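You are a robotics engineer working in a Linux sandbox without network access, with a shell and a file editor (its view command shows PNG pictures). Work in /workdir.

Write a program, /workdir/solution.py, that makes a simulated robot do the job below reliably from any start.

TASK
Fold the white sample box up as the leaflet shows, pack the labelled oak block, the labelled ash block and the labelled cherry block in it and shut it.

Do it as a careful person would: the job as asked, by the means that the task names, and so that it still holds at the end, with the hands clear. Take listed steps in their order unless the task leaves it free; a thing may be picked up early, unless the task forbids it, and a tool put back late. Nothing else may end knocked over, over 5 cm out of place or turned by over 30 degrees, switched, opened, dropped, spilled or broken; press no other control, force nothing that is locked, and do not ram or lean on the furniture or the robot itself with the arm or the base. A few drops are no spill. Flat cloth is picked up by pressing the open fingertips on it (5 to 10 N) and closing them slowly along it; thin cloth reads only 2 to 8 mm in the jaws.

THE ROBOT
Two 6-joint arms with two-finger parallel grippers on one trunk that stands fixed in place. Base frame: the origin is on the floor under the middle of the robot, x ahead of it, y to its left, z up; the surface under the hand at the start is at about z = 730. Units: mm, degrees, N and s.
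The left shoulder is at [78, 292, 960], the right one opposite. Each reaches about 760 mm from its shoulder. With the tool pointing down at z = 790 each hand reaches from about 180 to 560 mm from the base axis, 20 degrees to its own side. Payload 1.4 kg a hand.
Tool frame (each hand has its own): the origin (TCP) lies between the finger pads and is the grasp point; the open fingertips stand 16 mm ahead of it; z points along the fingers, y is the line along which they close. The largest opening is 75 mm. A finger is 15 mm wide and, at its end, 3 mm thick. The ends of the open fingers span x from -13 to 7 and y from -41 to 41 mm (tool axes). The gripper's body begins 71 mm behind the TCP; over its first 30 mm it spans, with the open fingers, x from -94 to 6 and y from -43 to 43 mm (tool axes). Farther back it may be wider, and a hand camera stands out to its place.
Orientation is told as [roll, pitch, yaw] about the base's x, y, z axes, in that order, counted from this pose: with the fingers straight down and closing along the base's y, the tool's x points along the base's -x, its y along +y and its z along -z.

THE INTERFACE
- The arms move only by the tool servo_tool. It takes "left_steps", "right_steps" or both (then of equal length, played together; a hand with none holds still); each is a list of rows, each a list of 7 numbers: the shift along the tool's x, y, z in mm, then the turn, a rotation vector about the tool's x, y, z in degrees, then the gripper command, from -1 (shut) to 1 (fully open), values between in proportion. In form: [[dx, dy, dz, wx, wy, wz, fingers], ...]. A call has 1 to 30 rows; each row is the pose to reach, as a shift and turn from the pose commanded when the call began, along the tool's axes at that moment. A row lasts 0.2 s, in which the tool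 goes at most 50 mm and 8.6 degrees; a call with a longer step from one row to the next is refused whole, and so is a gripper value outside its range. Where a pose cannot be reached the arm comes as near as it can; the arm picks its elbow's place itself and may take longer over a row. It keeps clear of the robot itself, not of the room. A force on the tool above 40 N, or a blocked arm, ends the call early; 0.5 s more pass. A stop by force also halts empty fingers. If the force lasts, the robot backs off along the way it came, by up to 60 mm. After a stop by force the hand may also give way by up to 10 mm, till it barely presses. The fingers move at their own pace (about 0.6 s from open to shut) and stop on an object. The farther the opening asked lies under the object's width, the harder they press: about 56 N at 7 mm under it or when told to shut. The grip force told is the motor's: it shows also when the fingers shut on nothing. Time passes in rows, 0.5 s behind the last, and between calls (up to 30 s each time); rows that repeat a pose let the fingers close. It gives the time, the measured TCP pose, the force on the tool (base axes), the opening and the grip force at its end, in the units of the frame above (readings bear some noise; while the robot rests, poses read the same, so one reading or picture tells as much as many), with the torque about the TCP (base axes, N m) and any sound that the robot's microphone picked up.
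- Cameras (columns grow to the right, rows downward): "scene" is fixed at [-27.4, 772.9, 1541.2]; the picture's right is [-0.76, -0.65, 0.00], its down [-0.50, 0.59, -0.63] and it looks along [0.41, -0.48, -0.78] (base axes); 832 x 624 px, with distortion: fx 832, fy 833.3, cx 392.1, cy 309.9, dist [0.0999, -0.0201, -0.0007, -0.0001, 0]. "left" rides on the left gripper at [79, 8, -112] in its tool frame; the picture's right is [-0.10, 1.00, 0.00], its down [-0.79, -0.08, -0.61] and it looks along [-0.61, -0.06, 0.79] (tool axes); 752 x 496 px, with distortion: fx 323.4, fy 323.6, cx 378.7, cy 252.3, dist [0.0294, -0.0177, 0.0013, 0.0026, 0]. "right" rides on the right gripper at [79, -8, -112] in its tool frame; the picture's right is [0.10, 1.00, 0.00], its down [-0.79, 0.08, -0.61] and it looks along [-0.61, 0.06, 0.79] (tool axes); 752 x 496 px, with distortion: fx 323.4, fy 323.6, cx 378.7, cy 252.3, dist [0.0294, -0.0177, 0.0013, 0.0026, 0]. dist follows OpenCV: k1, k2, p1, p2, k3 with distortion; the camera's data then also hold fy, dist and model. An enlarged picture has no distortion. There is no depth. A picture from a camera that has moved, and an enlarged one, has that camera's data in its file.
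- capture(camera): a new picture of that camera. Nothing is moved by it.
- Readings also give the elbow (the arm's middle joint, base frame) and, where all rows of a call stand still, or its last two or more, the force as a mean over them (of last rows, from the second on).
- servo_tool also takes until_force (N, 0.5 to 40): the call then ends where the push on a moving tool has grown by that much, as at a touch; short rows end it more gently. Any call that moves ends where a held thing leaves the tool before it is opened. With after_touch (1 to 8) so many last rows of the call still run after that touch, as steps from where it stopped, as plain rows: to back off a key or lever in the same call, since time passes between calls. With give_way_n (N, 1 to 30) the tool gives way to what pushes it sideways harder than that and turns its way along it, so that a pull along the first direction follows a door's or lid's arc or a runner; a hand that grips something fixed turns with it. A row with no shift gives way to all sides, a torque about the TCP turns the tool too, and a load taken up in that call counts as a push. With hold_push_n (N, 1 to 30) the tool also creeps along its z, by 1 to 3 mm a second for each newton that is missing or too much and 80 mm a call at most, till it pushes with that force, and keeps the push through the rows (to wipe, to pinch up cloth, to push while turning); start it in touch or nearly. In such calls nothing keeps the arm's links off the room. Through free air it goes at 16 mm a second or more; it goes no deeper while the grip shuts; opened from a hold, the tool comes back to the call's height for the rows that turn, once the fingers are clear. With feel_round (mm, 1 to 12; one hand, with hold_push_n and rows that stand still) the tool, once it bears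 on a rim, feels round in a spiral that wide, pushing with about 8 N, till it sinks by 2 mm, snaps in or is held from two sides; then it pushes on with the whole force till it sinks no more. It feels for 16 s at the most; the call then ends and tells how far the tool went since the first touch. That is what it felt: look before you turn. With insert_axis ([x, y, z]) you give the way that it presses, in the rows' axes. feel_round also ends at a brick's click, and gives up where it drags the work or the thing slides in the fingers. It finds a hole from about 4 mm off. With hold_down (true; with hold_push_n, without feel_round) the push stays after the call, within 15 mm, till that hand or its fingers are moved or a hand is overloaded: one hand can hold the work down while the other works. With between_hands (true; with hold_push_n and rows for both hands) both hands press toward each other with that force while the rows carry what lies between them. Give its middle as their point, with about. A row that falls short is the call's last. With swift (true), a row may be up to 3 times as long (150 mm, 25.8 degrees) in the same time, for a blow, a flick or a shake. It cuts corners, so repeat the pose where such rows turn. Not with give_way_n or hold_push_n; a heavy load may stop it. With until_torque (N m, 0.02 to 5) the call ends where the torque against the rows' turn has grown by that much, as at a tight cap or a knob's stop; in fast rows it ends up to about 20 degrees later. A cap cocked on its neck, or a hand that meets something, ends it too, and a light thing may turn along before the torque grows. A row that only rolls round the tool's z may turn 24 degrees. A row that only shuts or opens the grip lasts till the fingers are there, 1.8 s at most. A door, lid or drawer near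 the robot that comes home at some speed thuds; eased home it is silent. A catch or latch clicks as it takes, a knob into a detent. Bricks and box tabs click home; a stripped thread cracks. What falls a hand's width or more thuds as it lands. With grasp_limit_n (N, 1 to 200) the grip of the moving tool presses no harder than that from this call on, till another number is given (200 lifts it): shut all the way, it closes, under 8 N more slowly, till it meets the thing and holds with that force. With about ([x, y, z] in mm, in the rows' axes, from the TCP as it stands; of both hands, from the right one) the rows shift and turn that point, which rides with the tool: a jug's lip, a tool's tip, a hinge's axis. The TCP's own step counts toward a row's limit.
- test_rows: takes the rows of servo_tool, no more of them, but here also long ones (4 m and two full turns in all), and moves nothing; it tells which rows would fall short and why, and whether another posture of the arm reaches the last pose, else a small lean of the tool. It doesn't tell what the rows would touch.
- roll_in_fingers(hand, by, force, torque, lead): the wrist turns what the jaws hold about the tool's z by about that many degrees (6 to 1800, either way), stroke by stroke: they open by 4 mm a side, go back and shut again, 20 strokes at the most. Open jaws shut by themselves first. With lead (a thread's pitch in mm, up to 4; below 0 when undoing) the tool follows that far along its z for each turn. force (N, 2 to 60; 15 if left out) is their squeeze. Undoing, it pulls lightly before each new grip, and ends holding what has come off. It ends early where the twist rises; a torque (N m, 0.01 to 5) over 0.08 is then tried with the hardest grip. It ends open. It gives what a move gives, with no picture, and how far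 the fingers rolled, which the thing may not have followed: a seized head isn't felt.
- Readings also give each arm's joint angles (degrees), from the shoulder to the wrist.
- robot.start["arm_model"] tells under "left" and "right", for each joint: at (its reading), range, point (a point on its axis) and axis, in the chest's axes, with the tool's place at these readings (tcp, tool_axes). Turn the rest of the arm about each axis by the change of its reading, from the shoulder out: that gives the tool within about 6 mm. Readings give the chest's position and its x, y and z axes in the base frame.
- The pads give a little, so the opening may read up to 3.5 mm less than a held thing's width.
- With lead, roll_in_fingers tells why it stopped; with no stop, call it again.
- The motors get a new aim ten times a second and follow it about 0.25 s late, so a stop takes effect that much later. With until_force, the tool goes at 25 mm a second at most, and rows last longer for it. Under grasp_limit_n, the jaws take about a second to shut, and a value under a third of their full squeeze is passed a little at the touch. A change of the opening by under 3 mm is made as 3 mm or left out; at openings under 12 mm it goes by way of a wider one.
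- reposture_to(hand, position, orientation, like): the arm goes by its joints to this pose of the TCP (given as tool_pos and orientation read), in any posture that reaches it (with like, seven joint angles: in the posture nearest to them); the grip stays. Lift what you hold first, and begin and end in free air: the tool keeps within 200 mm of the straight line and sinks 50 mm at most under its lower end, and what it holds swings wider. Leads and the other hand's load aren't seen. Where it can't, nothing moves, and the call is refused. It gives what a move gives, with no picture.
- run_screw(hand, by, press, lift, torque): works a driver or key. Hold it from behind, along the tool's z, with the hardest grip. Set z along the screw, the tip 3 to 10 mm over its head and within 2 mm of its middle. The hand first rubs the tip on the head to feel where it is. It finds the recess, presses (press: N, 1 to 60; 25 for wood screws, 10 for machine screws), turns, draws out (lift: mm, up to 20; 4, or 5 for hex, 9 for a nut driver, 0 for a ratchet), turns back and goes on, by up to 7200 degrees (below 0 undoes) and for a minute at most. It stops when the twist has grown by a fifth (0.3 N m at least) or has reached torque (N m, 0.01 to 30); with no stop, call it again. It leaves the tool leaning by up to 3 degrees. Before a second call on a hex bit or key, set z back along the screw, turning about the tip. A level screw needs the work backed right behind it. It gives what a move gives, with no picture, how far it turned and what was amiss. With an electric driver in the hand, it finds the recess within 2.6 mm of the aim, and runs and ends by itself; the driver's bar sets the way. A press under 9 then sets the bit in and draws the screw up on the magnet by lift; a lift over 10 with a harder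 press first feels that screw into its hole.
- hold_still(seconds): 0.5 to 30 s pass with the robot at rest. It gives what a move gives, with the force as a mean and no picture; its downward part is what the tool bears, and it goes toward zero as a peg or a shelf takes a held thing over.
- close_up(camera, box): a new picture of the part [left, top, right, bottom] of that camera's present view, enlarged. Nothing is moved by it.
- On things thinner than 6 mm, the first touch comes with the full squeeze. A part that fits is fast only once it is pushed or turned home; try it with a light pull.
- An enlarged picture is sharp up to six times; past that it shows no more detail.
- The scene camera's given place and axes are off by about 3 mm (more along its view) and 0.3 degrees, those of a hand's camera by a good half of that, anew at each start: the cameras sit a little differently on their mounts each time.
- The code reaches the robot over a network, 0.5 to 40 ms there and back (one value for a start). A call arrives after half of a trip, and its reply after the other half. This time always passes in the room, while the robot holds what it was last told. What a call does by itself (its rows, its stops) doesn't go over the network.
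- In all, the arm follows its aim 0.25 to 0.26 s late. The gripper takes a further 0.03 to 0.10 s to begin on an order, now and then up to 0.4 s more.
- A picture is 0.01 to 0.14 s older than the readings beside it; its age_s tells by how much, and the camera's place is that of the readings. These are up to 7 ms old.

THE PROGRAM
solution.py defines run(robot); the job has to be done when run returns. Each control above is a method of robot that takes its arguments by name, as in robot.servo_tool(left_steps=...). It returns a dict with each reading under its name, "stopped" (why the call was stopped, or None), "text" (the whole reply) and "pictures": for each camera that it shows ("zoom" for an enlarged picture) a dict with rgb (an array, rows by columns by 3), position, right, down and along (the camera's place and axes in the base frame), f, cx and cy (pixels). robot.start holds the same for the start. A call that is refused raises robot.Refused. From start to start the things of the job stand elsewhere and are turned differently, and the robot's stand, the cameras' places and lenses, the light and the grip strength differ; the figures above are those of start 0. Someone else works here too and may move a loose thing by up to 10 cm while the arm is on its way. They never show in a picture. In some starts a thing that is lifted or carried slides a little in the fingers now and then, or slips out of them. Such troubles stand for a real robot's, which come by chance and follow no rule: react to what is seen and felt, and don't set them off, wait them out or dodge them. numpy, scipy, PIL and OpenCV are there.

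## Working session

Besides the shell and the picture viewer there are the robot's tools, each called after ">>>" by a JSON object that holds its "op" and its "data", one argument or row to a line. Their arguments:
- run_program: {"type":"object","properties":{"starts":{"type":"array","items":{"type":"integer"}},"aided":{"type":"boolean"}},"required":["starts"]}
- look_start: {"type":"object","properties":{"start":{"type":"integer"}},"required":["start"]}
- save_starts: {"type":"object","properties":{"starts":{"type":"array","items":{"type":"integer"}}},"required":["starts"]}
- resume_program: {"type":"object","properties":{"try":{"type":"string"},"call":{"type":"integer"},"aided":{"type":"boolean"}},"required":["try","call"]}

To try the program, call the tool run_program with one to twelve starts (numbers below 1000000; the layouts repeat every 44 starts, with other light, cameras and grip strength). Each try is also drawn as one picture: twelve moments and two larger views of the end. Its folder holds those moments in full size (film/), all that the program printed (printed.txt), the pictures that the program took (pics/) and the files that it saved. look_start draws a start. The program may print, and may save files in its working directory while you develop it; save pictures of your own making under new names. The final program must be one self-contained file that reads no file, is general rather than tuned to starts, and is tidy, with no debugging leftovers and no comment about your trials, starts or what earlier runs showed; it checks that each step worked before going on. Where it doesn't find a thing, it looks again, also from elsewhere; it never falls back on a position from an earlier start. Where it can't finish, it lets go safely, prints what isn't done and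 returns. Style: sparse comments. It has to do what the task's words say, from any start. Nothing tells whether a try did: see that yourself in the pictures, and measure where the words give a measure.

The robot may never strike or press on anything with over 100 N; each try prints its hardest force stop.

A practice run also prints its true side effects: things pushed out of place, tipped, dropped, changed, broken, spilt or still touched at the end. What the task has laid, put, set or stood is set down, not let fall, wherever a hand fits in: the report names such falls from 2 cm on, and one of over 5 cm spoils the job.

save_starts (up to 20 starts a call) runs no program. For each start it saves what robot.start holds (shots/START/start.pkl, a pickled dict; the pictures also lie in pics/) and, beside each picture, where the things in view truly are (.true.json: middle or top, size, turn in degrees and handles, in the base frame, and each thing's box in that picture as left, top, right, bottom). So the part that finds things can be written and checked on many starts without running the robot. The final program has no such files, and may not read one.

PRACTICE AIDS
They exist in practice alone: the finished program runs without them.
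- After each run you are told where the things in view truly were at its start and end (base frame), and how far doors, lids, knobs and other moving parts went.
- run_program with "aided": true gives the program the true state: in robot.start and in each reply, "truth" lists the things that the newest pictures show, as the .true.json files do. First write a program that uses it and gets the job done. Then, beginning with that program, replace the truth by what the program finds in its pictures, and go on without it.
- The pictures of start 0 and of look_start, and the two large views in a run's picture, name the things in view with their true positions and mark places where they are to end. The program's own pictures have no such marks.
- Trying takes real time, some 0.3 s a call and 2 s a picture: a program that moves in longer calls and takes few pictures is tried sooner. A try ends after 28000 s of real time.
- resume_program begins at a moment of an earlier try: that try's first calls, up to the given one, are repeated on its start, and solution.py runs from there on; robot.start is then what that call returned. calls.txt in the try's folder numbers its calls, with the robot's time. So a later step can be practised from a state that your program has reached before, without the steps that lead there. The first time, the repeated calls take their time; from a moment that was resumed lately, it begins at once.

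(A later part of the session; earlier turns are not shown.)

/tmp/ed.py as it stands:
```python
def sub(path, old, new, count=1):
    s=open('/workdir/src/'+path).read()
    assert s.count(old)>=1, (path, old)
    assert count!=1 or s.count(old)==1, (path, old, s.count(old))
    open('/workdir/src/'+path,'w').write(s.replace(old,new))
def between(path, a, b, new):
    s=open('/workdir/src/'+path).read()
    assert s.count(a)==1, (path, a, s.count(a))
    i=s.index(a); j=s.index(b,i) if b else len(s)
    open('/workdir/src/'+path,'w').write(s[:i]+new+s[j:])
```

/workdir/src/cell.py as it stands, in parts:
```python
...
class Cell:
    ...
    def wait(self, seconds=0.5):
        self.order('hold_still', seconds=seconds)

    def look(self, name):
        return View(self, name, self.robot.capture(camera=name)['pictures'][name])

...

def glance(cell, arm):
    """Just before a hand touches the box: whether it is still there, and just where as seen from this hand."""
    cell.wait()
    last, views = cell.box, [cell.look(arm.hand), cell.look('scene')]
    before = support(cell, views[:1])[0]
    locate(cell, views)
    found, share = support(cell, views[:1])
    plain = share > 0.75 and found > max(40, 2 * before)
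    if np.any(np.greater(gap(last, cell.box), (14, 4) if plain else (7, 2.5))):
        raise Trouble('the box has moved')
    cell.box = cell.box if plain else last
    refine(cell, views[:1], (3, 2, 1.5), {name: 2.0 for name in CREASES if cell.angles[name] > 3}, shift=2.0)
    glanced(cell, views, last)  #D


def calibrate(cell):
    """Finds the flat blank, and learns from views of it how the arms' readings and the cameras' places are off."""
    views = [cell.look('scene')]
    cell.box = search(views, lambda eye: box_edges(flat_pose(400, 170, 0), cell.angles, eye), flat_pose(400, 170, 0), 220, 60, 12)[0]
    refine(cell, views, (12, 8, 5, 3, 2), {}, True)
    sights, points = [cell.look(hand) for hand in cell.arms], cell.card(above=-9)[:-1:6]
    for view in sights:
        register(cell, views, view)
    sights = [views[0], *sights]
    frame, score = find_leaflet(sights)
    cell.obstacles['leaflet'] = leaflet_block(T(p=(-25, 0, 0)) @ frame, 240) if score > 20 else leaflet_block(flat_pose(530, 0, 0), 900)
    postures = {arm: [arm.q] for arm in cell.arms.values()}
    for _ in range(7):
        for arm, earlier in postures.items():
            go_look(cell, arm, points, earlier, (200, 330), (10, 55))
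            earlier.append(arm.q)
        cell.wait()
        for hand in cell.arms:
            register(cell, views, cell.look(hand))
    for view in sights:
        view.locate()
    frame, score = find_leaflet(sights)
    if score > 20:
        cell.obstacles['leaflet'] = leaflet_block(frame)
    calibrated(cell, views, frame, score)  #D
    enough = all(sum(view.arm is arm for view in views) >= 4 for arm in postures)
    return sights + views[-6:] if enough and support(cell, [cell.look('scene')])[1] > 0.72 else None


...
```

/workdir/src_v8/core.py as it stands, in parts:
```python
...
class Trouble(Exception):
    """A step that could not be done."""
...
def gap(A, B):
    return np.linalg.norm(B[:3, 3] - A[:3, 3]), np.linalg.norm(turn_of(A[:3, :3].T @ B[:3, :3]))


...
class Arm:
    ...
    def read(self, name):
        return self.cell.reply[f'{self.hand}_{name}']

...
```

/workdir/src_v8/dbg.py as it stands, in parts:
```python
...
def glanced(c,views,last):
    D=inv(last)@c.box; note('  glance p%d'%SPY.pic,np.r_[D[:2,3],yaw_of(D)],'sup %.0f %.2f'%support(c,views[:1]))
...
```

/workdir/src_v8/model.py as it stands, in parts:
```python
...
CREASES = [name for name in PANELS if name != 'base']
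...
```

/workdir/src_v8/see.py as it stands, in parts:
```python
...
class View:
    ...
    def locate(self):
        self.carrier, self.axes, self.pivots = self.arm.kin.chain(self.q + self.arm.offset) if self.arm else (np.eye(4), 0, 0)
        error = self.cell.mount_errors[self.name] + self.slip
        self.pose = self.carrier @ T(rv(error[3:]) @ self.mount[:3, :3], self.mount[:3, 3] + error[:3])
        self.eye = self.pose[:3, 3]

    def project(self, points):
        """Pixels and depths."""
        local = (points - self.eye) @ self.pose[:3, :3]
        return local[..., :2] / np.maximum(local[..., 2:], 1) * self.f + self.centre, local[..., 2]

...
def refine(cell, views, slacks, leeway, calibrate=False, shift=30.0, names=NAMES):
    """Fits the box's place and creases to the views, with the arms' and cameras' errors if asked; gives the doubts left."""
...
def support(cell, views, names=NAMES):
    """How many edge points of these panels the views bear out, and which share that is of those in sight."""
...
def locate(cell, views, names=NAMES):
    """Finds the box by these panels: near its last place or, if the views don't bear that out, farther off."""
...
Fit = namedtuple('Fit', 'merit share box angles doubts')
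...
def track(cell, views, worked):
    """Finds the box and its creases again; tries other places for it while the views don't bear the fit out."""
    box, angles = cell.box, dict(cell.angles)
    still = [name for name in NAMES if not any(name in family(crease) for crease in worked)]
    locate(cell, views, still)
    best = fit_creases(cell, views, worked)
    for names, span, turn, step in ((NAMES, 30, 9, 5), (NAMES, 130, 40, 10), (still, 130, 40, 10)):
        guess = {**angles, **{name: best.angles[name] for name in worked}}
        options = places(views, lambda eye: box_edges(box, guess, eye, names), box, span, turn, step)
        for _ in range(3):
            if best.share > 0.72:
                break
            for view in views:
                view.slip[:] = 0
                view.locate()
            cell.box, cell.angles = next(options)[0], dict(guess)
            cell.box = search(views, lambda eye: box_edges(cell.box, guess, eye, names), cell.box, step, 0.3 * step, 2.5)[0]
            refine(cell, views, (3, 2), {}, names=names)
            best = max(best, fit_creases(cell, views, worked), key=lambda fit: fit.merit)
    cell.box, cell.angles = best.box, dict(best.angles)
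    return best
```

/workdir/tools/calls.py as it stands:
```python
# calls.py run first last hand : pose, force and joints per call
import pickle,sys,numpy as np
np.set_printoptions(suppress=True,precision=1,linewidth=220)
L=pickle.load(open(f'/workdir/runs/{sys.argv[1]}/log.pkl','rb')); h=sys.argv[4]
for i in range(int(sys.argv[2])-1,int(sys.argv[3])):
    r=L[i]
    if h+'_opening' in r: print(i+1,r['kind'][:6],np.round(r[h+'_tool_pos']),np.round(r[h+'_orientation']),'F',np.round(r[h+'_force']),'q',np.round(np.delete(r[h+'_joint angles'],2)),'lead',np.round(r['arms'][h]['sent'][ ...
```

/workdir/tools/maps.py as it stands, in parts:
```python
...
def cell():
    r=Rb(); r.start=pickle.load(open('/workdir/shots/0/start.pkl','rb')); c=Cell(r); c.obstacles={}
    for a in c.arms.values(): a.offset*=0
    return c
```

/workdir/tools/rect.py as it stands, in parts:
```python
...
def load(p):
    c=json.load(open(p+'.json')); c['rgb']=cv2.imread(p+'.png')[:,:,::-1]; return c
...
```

```bash
cd /workdir; cat > /tmp/e6.py <<'E'
exec(open('/workdir/tools/ed.py').read())
between('cell.py','def glance(','def calibrate(','''def glance(cell, arm):
    """Just before a hand touches the box: whether it is still there, and just where as seen from this hand."""
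    cell.wait()
    last, angles, view, fits = cell.box, cell.angles, cell.look(arm.hand), []
    locate(cell, [view, cell.look('scene')])
    seen = cell.box
    for box, credit in ((last, 1.15), (seen, 1.0)):
        cell.box, cell.angles = box, dict(angles)
        view.reset()
        doubts = refine(cell, [view], (3, 2, 1.5), {name: 2.0 for name in CREASES if angles[name] > 3}, shift=2.0)
        found, share = support(cell, [view])
        fits.append(Fit(credit * (found + 10), share * (found > 40), cell.box, cell.angles, doubts))
    _, share, cell.box, cell.angles, _ = max(fits, key=lambda fit: fit.merit)
    glanced(cell, [view], last)  #D
    if np.any(np.greater(gap(last, seen), (14, 4) if share > 0.75 else (7, 2.5))):
        raise Trouble('the box has moved')


''')
sub('see.py',"""    def project(self, points):""","""    def reset(self):
        self.slip[:] = 0
        self.locate()

    def project(self, points):""")
sub('see.py',"""                view.slip[:] = 0
                view.locate()
""","""                view.reset()
""")
E
python3 /tmp/e6.py; grep -n "def glance\|glance" tools/fake.py | head; grep -n "self.sight()\|\.sight()" src/*.py; python3 tools/calls.py 091_start27 737 746 left; python3 tools/brief.py 091_start27 725 775; python3 tools/calls.py 091_start25 540 550 left
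```

```text
32:    G.update(check=check,glance=lambda c,a:0,peek=lambda *a:0,scout=scout,sight_block=lambda *a:np.eye(4),pack_block=pack_block,drag_block=drag_block); G['STEPS'][0]=('find',survey)
src/fold.py:401:        presser.sight()
src/lid.py:42:        self.sight()
src/place.py:29:        self.sight()
737 servo_ [410. 344. 756.] [ -2.  -0. -70.] F [-3. -0.  2.] q [ -1.  39. 107.  36.  89. -71.] lead [ 3.  1. -4.] g 72.6 
738 servo_ [410. 344. 755.] [ -2.  -0. -70.] F [-4. -0.  1.] q [ -1.  39. 107.  36.  89. -71.] lead [ 3.  1. -3.] g 72.6 
739 servo_ [407. 345. 745.] [ -2.  -1. -70.] F [-3. -1. 15.] q [ -1.  40. 108.  34.  88. -71.] lead [-18.  -8. -28.] g 72.4 
740 servo_ [408. 345. 744.] [ -3.  -1. -70.] F [-5. -2. 22.] q [ -1.  41. 107.  35.  88. -71.] lead [ -7. -10. -38.] g 71.8 
741 servo_ [409. 343. 744.] [ -2.  -1. -70.] F [ 4.  0. 24.] q [ -1.  40. 108.  33.  88. -71.] lead [-13. -16. -41.] g 62.3 
742 servo_ [392. 337. 750.] [ 25.  -3. -70.] F [ 7.  4. 16.] q [  4.  26. 141. -12.  98. -67.] lead [-112.  -15.  -45.] g 36.7 
743 servo_ [400. 341. 757.] [ 34.  -2. -70.] F [ 1. -1.  2.] q [  6.  27. 146. -26. 103. -67.] lead [-143.  -16.  -63.] g 34.2 row 18 (left hand): the arm was blocked (hand on something outsi
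745 servo_ [389. 338. 750.] [ 31.  -2. -70.] F [ 3.  0. -4.] q [  6.  27. 147. -23. 101. -66.] lead [11.  4.  9.] g 0.0 
746 servo_ [410. 342. 767.] [ 37.  -2. -70.] F [-0.  1.  4.] q [  6.  26. 146. -27. 104. -68.] lead [-10.  -1.  -8.] g 74.7 
> wing+~9 
732 Pinch wing+ L [-30,-1,0,32] s19 at [372 127 19] pinch 26 10; shut 62.3 11.9; !! stopped in row 18 (left hand): the arm was blocked (hand  TROUBLE the left arm was stopped p221 wing+=18 box(369, 117, 19, 0) > wing+~17 
753 Nip wing+ L [0,-1,0,0] s28 at [362 119 21] !! stopped in row 22 (left hand): the held thing left the to over 0 7.7 p227 wing+=28;
540 servo_ [389. 156. 764.] [-2. -0. 61.] F [ 1. -0.  2.] q [ 17.  35. 112.  31.  90.  78.] lead [-2.  1. -5.] g 41.0 
541 servo_ [394. 155. 765.] [-2. -0. 61.] F [-4.  2.  1.] q [ 17.  36. 110.  32.  90.  78.] lead [ 0. -0. -3.] g 14.2 
542 servo_ [394. 154. 765.] [-2. -0. 62.] F [-2.  1.  1.] q [ 17.  36. 110.  32.  90.  78.] lead [-0. -0. -3.] g 2.2 
543 servo_ [373. 148. 766.] [-3. -1. 54.] F [ 5. -1. -2.] q [ 19.  33. 115.  30.  90.  73.] lead [-1.  0.  3.] g 2.2 
544 servo_ [371. 147. 765.] [-3. -1. 53.] F [1. 1. 4.] q [ 19.  33. 115.  29.  90.  72.] lead [-8.  3. -8.] g 2.2 
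545 servo_ [370. 148. 765.] [-3. -0. 53.] F [ 0. -1.  3.] q [ 19.  33. 115.  29.  90.  72.] lead [-13.   5.  -8.] g 2.2 
546 servo_ [377. 144. 766.] [ 2. -0. 53.] F [-5.  2.  3.] q [ 20.  37. 107.  37.  91.  73.] lead [-8.  3. -6.] g 2.2 
547 servo_ [380. 143. 766.] [ 1. -0. 54.] F [-1. -1.  1.] q [ 20.  37. 107.  36.  91.  73.] lead [-11.   4.  -7.] g 28.1 
549 servo_ [367. 148. 756.] [ 2.  0. 53.] F [ 7. -3. -3.] q [ 20.  37. 111.  34.  90.  73.] lead [13. -5. 11.] g 28.1 
550 servo_ [366. 149. 756.] [ 2.  0. 53.] F [ 3. -1. -2.] q [ 20.  37. 111.  34.  90.  73.] lead [13. -5. 11.] g 74.9 
```

```bash
cd /workdir; for d in runs/08[4-9]_start* runs/09*_start*; do [ -f $d/log.txt ] || continue; t=$(awk '/== packing/{f=1} /== shutting/{f=0} f' $d/log.txt | grep -h "TROUBLE\|!!" | grep -v "block has moved" | cut -c1-90 | tr -s ' ' | tr '\n' ';'); [ -n "$t" ] && echo "$d: ${t:0:420}"; done
```

```text
runs/085_start7: 905 TROUBLE the block is not in the jaws;929 TROUBLE the block is not in the jaws;963 TROUBLE the block is not in the jaws;998 TROUBLE the block is not in the jaws;1033 TROUBLE the block is not in the jaws;1068 TROUBLE the block is not in the jaws;1103 TROUBLE the block is not in the jaws;1138 TROUBLE the block is not in the jaws;1173 TROUBLE the block is not in the jaws;1208 TROUBLE the block is not in the jaws;1243
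runs/085_start9: 1097 TROUBLE the block is not in the jaws;1152 TROUBLE the block is not in the jaws;1176 TROUBLE the block is not in the jaws;1204 TROUBLE the block is not in the jaws;1229 TROUBLE the block is not in the jaws;1254 TROUBLE the block is not in the jaws;1280 TROUBLE the block is not in the jaws;1306 TROUBLE the block is not in the jaws;1332 TROUBLE the block is not in the jaws;1358 TROUBLE the block is not in the jaws;
runs/089_start3: 894 !! stopped in row 4 (right hand): the held thing left the tool; the commanded ;894 TROUBLE the right arm was stopped;
runs/089_start5: 781 !! stopped in row 6 (right hand): the held thing left the tool; the commanded ;781 TROUBLE the right arm was stopped;803 !! stopped in row 6 (right hand): the held thing left the tool; the commanded ;803 TROUBLE the right arm was stopped;
runs/090_start14: 1009 !! stopped in row 3 (right hand): the force on the tool passed its limit at 48 ;1009 TROUBLE the right arm was stopped;1012 !! stopped in row 2 (right hand): the force on the tool passed its limit at 40 ;1013 !! stopped in row 4 (right hand): the force on the tool passed its limit at 40 ;1041 !! stopped in row 2 (right hand): the force on the tool passed its limit at 40 ;1041 TROUBLE the right arm was stopped;10
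runs/090_start26: 1206 TROUBLE the block is not in the jaws;
```

```bash
cd /workdir; for r in 089_start3:880:925 089_start5:765:830 090_start26:1185:1235 090_start11:945:1030 090_start8:985:1050; do IFS=: read d a b <<< "$r"; echo "== $d"; awk -v a=$a -v b=$b '$1>=a && $1<=b' runs/$d/log.txt | grep -v -- "-- ck\|check" | cut -c1-170; done; python3 - <<'E'
import pickle,numpy as np
for d,a,b in (('089_start3',870,925),('089_start5',760,830)):
    L=pickle.load(open(f'/workdir/runs/{d}/log.pkl','rb')); last={}
    for r in L[a:b]:
        for t in r.get('truth') or []:
            if 'block' in t['name']:
                c=np.round(t['centre']).tolist()
                if last.get(t['name'])!=c: print(d,r['n'],t['name'][9:-6],c,round(t['yaw']),t['tilt'])
                last[t['name']]=c
E
```

```text
== 089_start3
880   blocks p260
883   blocks p261 cherry cherry [-4.  -0.6  0. ] 0 m1 ; ash ash [-3.7 -1.1  0. ] 0 m3 ; oak oak [-7.1 -1.9  1.5] 0 m4 ;
883 pack 0 3 oak 37 u 53 [ 0.4  0.  -0.9] [-0.1  0.  13. ]
886   blocks p262 oak oak [-8.  -7.3  1.5] -1 m6 ;
891    touch right -5.1 -9.0
893    held 41.4 35.7
894   !! stopped in row 4 (right hand): the held thing left the tool; the commanded  
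894 TROUBLE the right arm was stopped
895    peek p263 
904   blocks p267
907   blocks p268 cherry cherry [-3.7 -0.9  0. ] 0 m2 ; ash ash [-3.7 -1.1  0. ] 0 m2 ; oak oak [-7.  -1.9  1.5] 0 m4 ;
907 pack 0 3 oak 42 u 53 [ 0.4  0.  -0.9] [-0.1  0.  13. ]
910   blocks p269 oak oak [-7.8 -8.   1.5] -1 m6 ;
913    touch right -1.0 -9.0
915    held 41.2 36.8
919    peek p270 
== 089_start5
765   blocks p230
768   blocks p231 oak oak [-4.6  3.2  0. ] 0 m2 ; cherry cherry [-7.   3.6  0. ] 0 m2 ; ash ash [-5.1  3.9  0. ] 0 m3 ;
768 pack 0 3 oak 38 u 53 [ 0.4  0.  -0.9] [-0.1  0.  13. ]
772   blocks p232 oak oak [-3.1  2.9  0. ] 0 m2 ; ash ash [-4.4  3.8  0. ] 0 m3 ;
778    touch right -2.1 -4.4
780    held 41.2 35.6
781   !! stopped in row 6 (right hand): the held thing left the tool; the commanded  
781 TROUBLE the right arm was stopped
782    peek p233 
791   blocks p237
794   blocks p238 oak oak [-2.6  1.9  0. ] 0 m2 ; ash ash [-2.9  2.3  0. ] -1 m3 ; cherry cherry [-4.8  1.8  0. ] -1 m3 ;
794 pack 0 3 oak 42 u 53 [ 0.4  0.  -0.9] [-0.1  0.  13. ]
797   blocks p239 oak oak [-2.7  1.5  0. ] 0 m2 ;
800    touch right -0.1 -4.6
802    held 41.2 35.6
803   !! stopped in row 6 (right hand): the held thing left the tool; the commanded  
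803 TROUBLE the right arm was stopped
804    peek p240 
813   blocks p244
816   blocks p245 oak oak [-1.8  0.3  0. ] 0 m2 ; ash ash [-2.8  1.5  0. ] -1 m3 ; cherry cherry [-4.7  0.9  0. ] -1 m3 ;
816 pack 0 3 oak 45 u 53 [ 0.4  0.  -0.9] [-0.1  0.  13. ]
819   blocks p246 oak oak [-2.2  0.7  0. ] 0 m2 ;
824    touch right -0.5 -5.0
826    held 41.2 36.1
829    peek p247 
== 090_start26
1187   blocks p346
1190   blocks p347 cherry cherry [ -7.3 -32.5   0. ] -2 m2 ;
1193   blocks p348 oak oak [ 13.5 -19.5  -1.5] -3 m3 ; ash ash [ 15.  -14.7  -1.5] -3 m3 ;
1193 pack 2 1 cherry 37 u 1 [ 0.6  0.  -0.8] [-3.7  0.  10.6]
1197   blocks p349 cherry cherry [ -6.  -32.7   0. ] -2 m3 ;
1204    touch right -0.6 -3.1
1206    held 0.0 28.0
1206 TROUBLE the block is not in the jaws
1207    peek p350 
1219   blocks p354 oak oak [ 10.4 -22.4  -1.5] -3 m3 ;
1222   blocks p355 cherry cherry [ -2.6 -35.5   0. ] -2 m2 ;
1225   blocks p356 oak oak [ 10.9 -18.2  -1.5] -3 m3 ; ash ash [ 12.9 -13.7  -1.5] -3 m6 ;
1225 pack 2 1 cherry 38 u -1 [ 0.7  0.  -0.7] [-7.2  0.   9.4]
1229   blocks p357 cherry cherry [ -1.6 -33.1   0. ] -2 m3 ;
1234    touch right -0.8 -4.0
== 090_start11
949   blocks p276 cherry cherry [  2.  -10.2  -1.5] -1 m3 ;
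952   blocks p277 ash ash [-11.   -3.3   0. ] -2 m2 ; oak oak [-8.8 -2.2  0. ] -2 m2 ;
952 pack 1 2 ash 29 u -53 [ 0.4  0.  -0.9] [24.9  0.  11. ]
955   blocks p278 oak oak [-5.  -2.6  0. ] -2 m6 ;
955 TROUBLE a block has moved
956    peek p279 
965   blocks p283 cherry cherry [  1.9 -10.3  -1.5] -1 m3 ;
968   blocks p284 oak oak [-8.7 -2.2  0. ] -2 m2 ; ash ash [-10.8  -3.4   0. ] -2 m2 ;
968 pack 1 2 ash 33 u -53 [ 0.4  0.  -0.9] [24.9  0.  11. ]
972   blocks p285 oak oak [-6. -3.  0.] -2 m3 ; ash ash [-4.2 -1.6  0. ] -2 m11 ;
978    touch right -0.2 -2.5
980    held 41.3 38.7
984    peek p286 
998   blocks p290 cherry cherry [ 3.7 -8.  -1.5] -1 m3 ;
1001   blocks p291 oak oak [-8.7 -1.7  0. ] -2 m3 ;
1004   blocks p292 cherry cherry [ 6.  -9.4 -1.5] -1 m3 ;
1007   blocks p293 oak oak [-6.8 -2.8  0. ] -2 m2 ; cherry cherry [-1.9 -7.5 -1.5] -1 m3 ;
1010   blocks p294 oak oak [-8.6 -1.9  0. ] -2 m2 ;
1014   blocks p295 cherry cherry [ 0.3 -4.5 -1.5] -1 m3 ;
1017   blocks p296 cherry cherry [ 2.8 -5.3 -1.5] -1 m4 ;
1017 pack 1 1 oak -12 u -53 [ 0.4  0.  -0.9] [24.9  0.  11. ]
1017   relay -99 False
1017   shift [ 65.1 -52.    0. ]
1017    drag [ 0.  0. -1.] 50.0 [0. 0. 9.]
1020   blocks p297 oak oak [-7.1 -2.2  0. ] -2 m2 ;
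1024    touch right 1.0 -1.4
== 090_start8
985   blocks p283
988   blocks p284 oak oak [  1.5 -20.9   0. ] -2 m2 ; ash ash [  0.9 -20.9   0. ] -2 m3 ; cherry cherry [ -1.2 -21.2   0. ] -2 m9 ;
988 pack 0 3 cherry 29 u 53 [ 0.6  0.  -0.8] [21.3  0.  10.6]
991   blocks p285 cherry cherry [  5.4 -10.8   0. ] -2 m2 ; ash ash [  6.6 -10.4   0. ] -3 m5 ;
998    touch right 0.8 -8.2
1000    held 41.1 40.7
1004    peek p286 
1020   blocks p290 cherry cherry [ 11.7 -18.1  -1.5] -1 m3 ;
1023   blocks p291 ash ash [  6.9 -12.    0. ] -2 m3 ; oak oak [  7.8 -11.8   0. ] -2 m4 ;
1023 pack 1 2 ash 30 u -53 [ 0.4  0.  -0.9] [24.9  0.  11. ]
1026   blocks p292 oak oak [ 7.6 -8.1  0. ] -2 m5 ;
1026 TROUBLE a block has moved
1027    peek p293 
1035   blocks p297 cherry cherry [ 14.8 -11.1  -1.5] -2 m3 ;
1038   blocks p298 oak oak [  1.9 -21.    0. ] -2 m2 ; ash ash [  0.2 -21.2   0. ] -2 m3 ;
1038 pack 1 2 ash 26 u -53 [ 0.4  0.  -0.9] [24.9  0.  11. ]
1041   blocks p299 ash ash [ 6.2 -7.1  0. ] -2 m3 ; oak oak [ 7.3 -7.8  0. ] -2 m8 ;
1045    touch right 1.4 -6.9
1047    held 41.1 40.6
089_start3 871 oak [405.0, -101.0, 739.0] -108 0
089_start3 871 ash [250.0, -111.0, 751.0] 180 0
089_start3 871 cherry [250.0, -191.0, 751.0] 180 0
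089_start3 893 oak [403.0, -101.0, 739.0] -109 0
089_start3 894 oak [409.0, -99.0, 739.0] -110 0
089_start3 915 oak [410.0, -100.0, 739.0] -110 0
089_start3 916 oak [427.0, 117.0, 808.0] -107 1
089_start3 917 oak [426.0, 118.0, 809.0] -107 1
089_start3 918 oak [425.0, 117.0, 805.0] -107 1
089_start3 920 oak [426.0, 117.0, 746.0] -107 1
089_start3 921 oak [426.0, 119.0, 745.0] -107 1
089_start3 922 oak [427.0, 120.0, 747.0] -107 1
089_start3 923 oak [427.0, 121.0, 742.0] -107 0
089_start5 761 oak [519.0, -283.0, 751.0] -100 0
089_start5 761 ash [597.0, -298.0, 751.0] -100 0
089_start5 761 cherry [676.0, -312.0, 751.0] -100 0
089_start5 780 oak [520.0, -283.0, 751.0] -100 0
089_start5 781 oak [515.0, -256.0, 751.0] -102 0
089_start5 802 oak [516.0, -256.0, 751.0] -102 0
089_start5 803 oak [512.0, -242.0, 751.0] -103 0
089_start5 826 oak [513.0, -242.0, 751.0] -103 0
089_start5 827 oak [461.0, 60.0, 811.0] -108 1
089_start5 828 oak [461.0, 60.0, 810.0] -108 1
089_start5 830 oak [461.0, 60.0, 747.0] -108 1
```

```bash
cd /workdir; ls; wc -l src/*; cat tools/mk.sh
```

```text
__pycache__
cal0.pkl
exp
layouts.pkl
old
pics
runs
shots
solution.py
src
src_v1
src_v2
src_v3
src_v4
src_v5
src_v6
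src_v7
src_v8
start0
tools
view
   204 src/cell.py
   360 src/core.py
    84 src/dbg.py
    94 src/dev0.py
    39 src/dev1.py
    92 src/find.py
   619 src/fold.py
   269 src/lid.py
    40 src/main.py
    80 src/model.py
   225 src/pack.py
   373 src/place.py
   188 src/plan.py
   362 src/see.py
  3029 total
#!/bin/bash
# mk.sh ['python lines appended']  : dev build;   mk.sh final : final build (lines ending #D dropped, #F kept)
cd /workdir; F="src/core.py src/model.py src/plan.py src/see.py src/find.py src/cell.py src/place.py src/fold.py src/pack.py src/lid.py src/main.py"
if [ "$1" = final ]; then cat $F | grep -v '#D$' | sed 's/  #F$//' > solution.py
else (cat $F | grep -v '#F$'; cat src/dbg.py; echo "$1") > solution.py; fi
python3 -m py_compile solution.py
```

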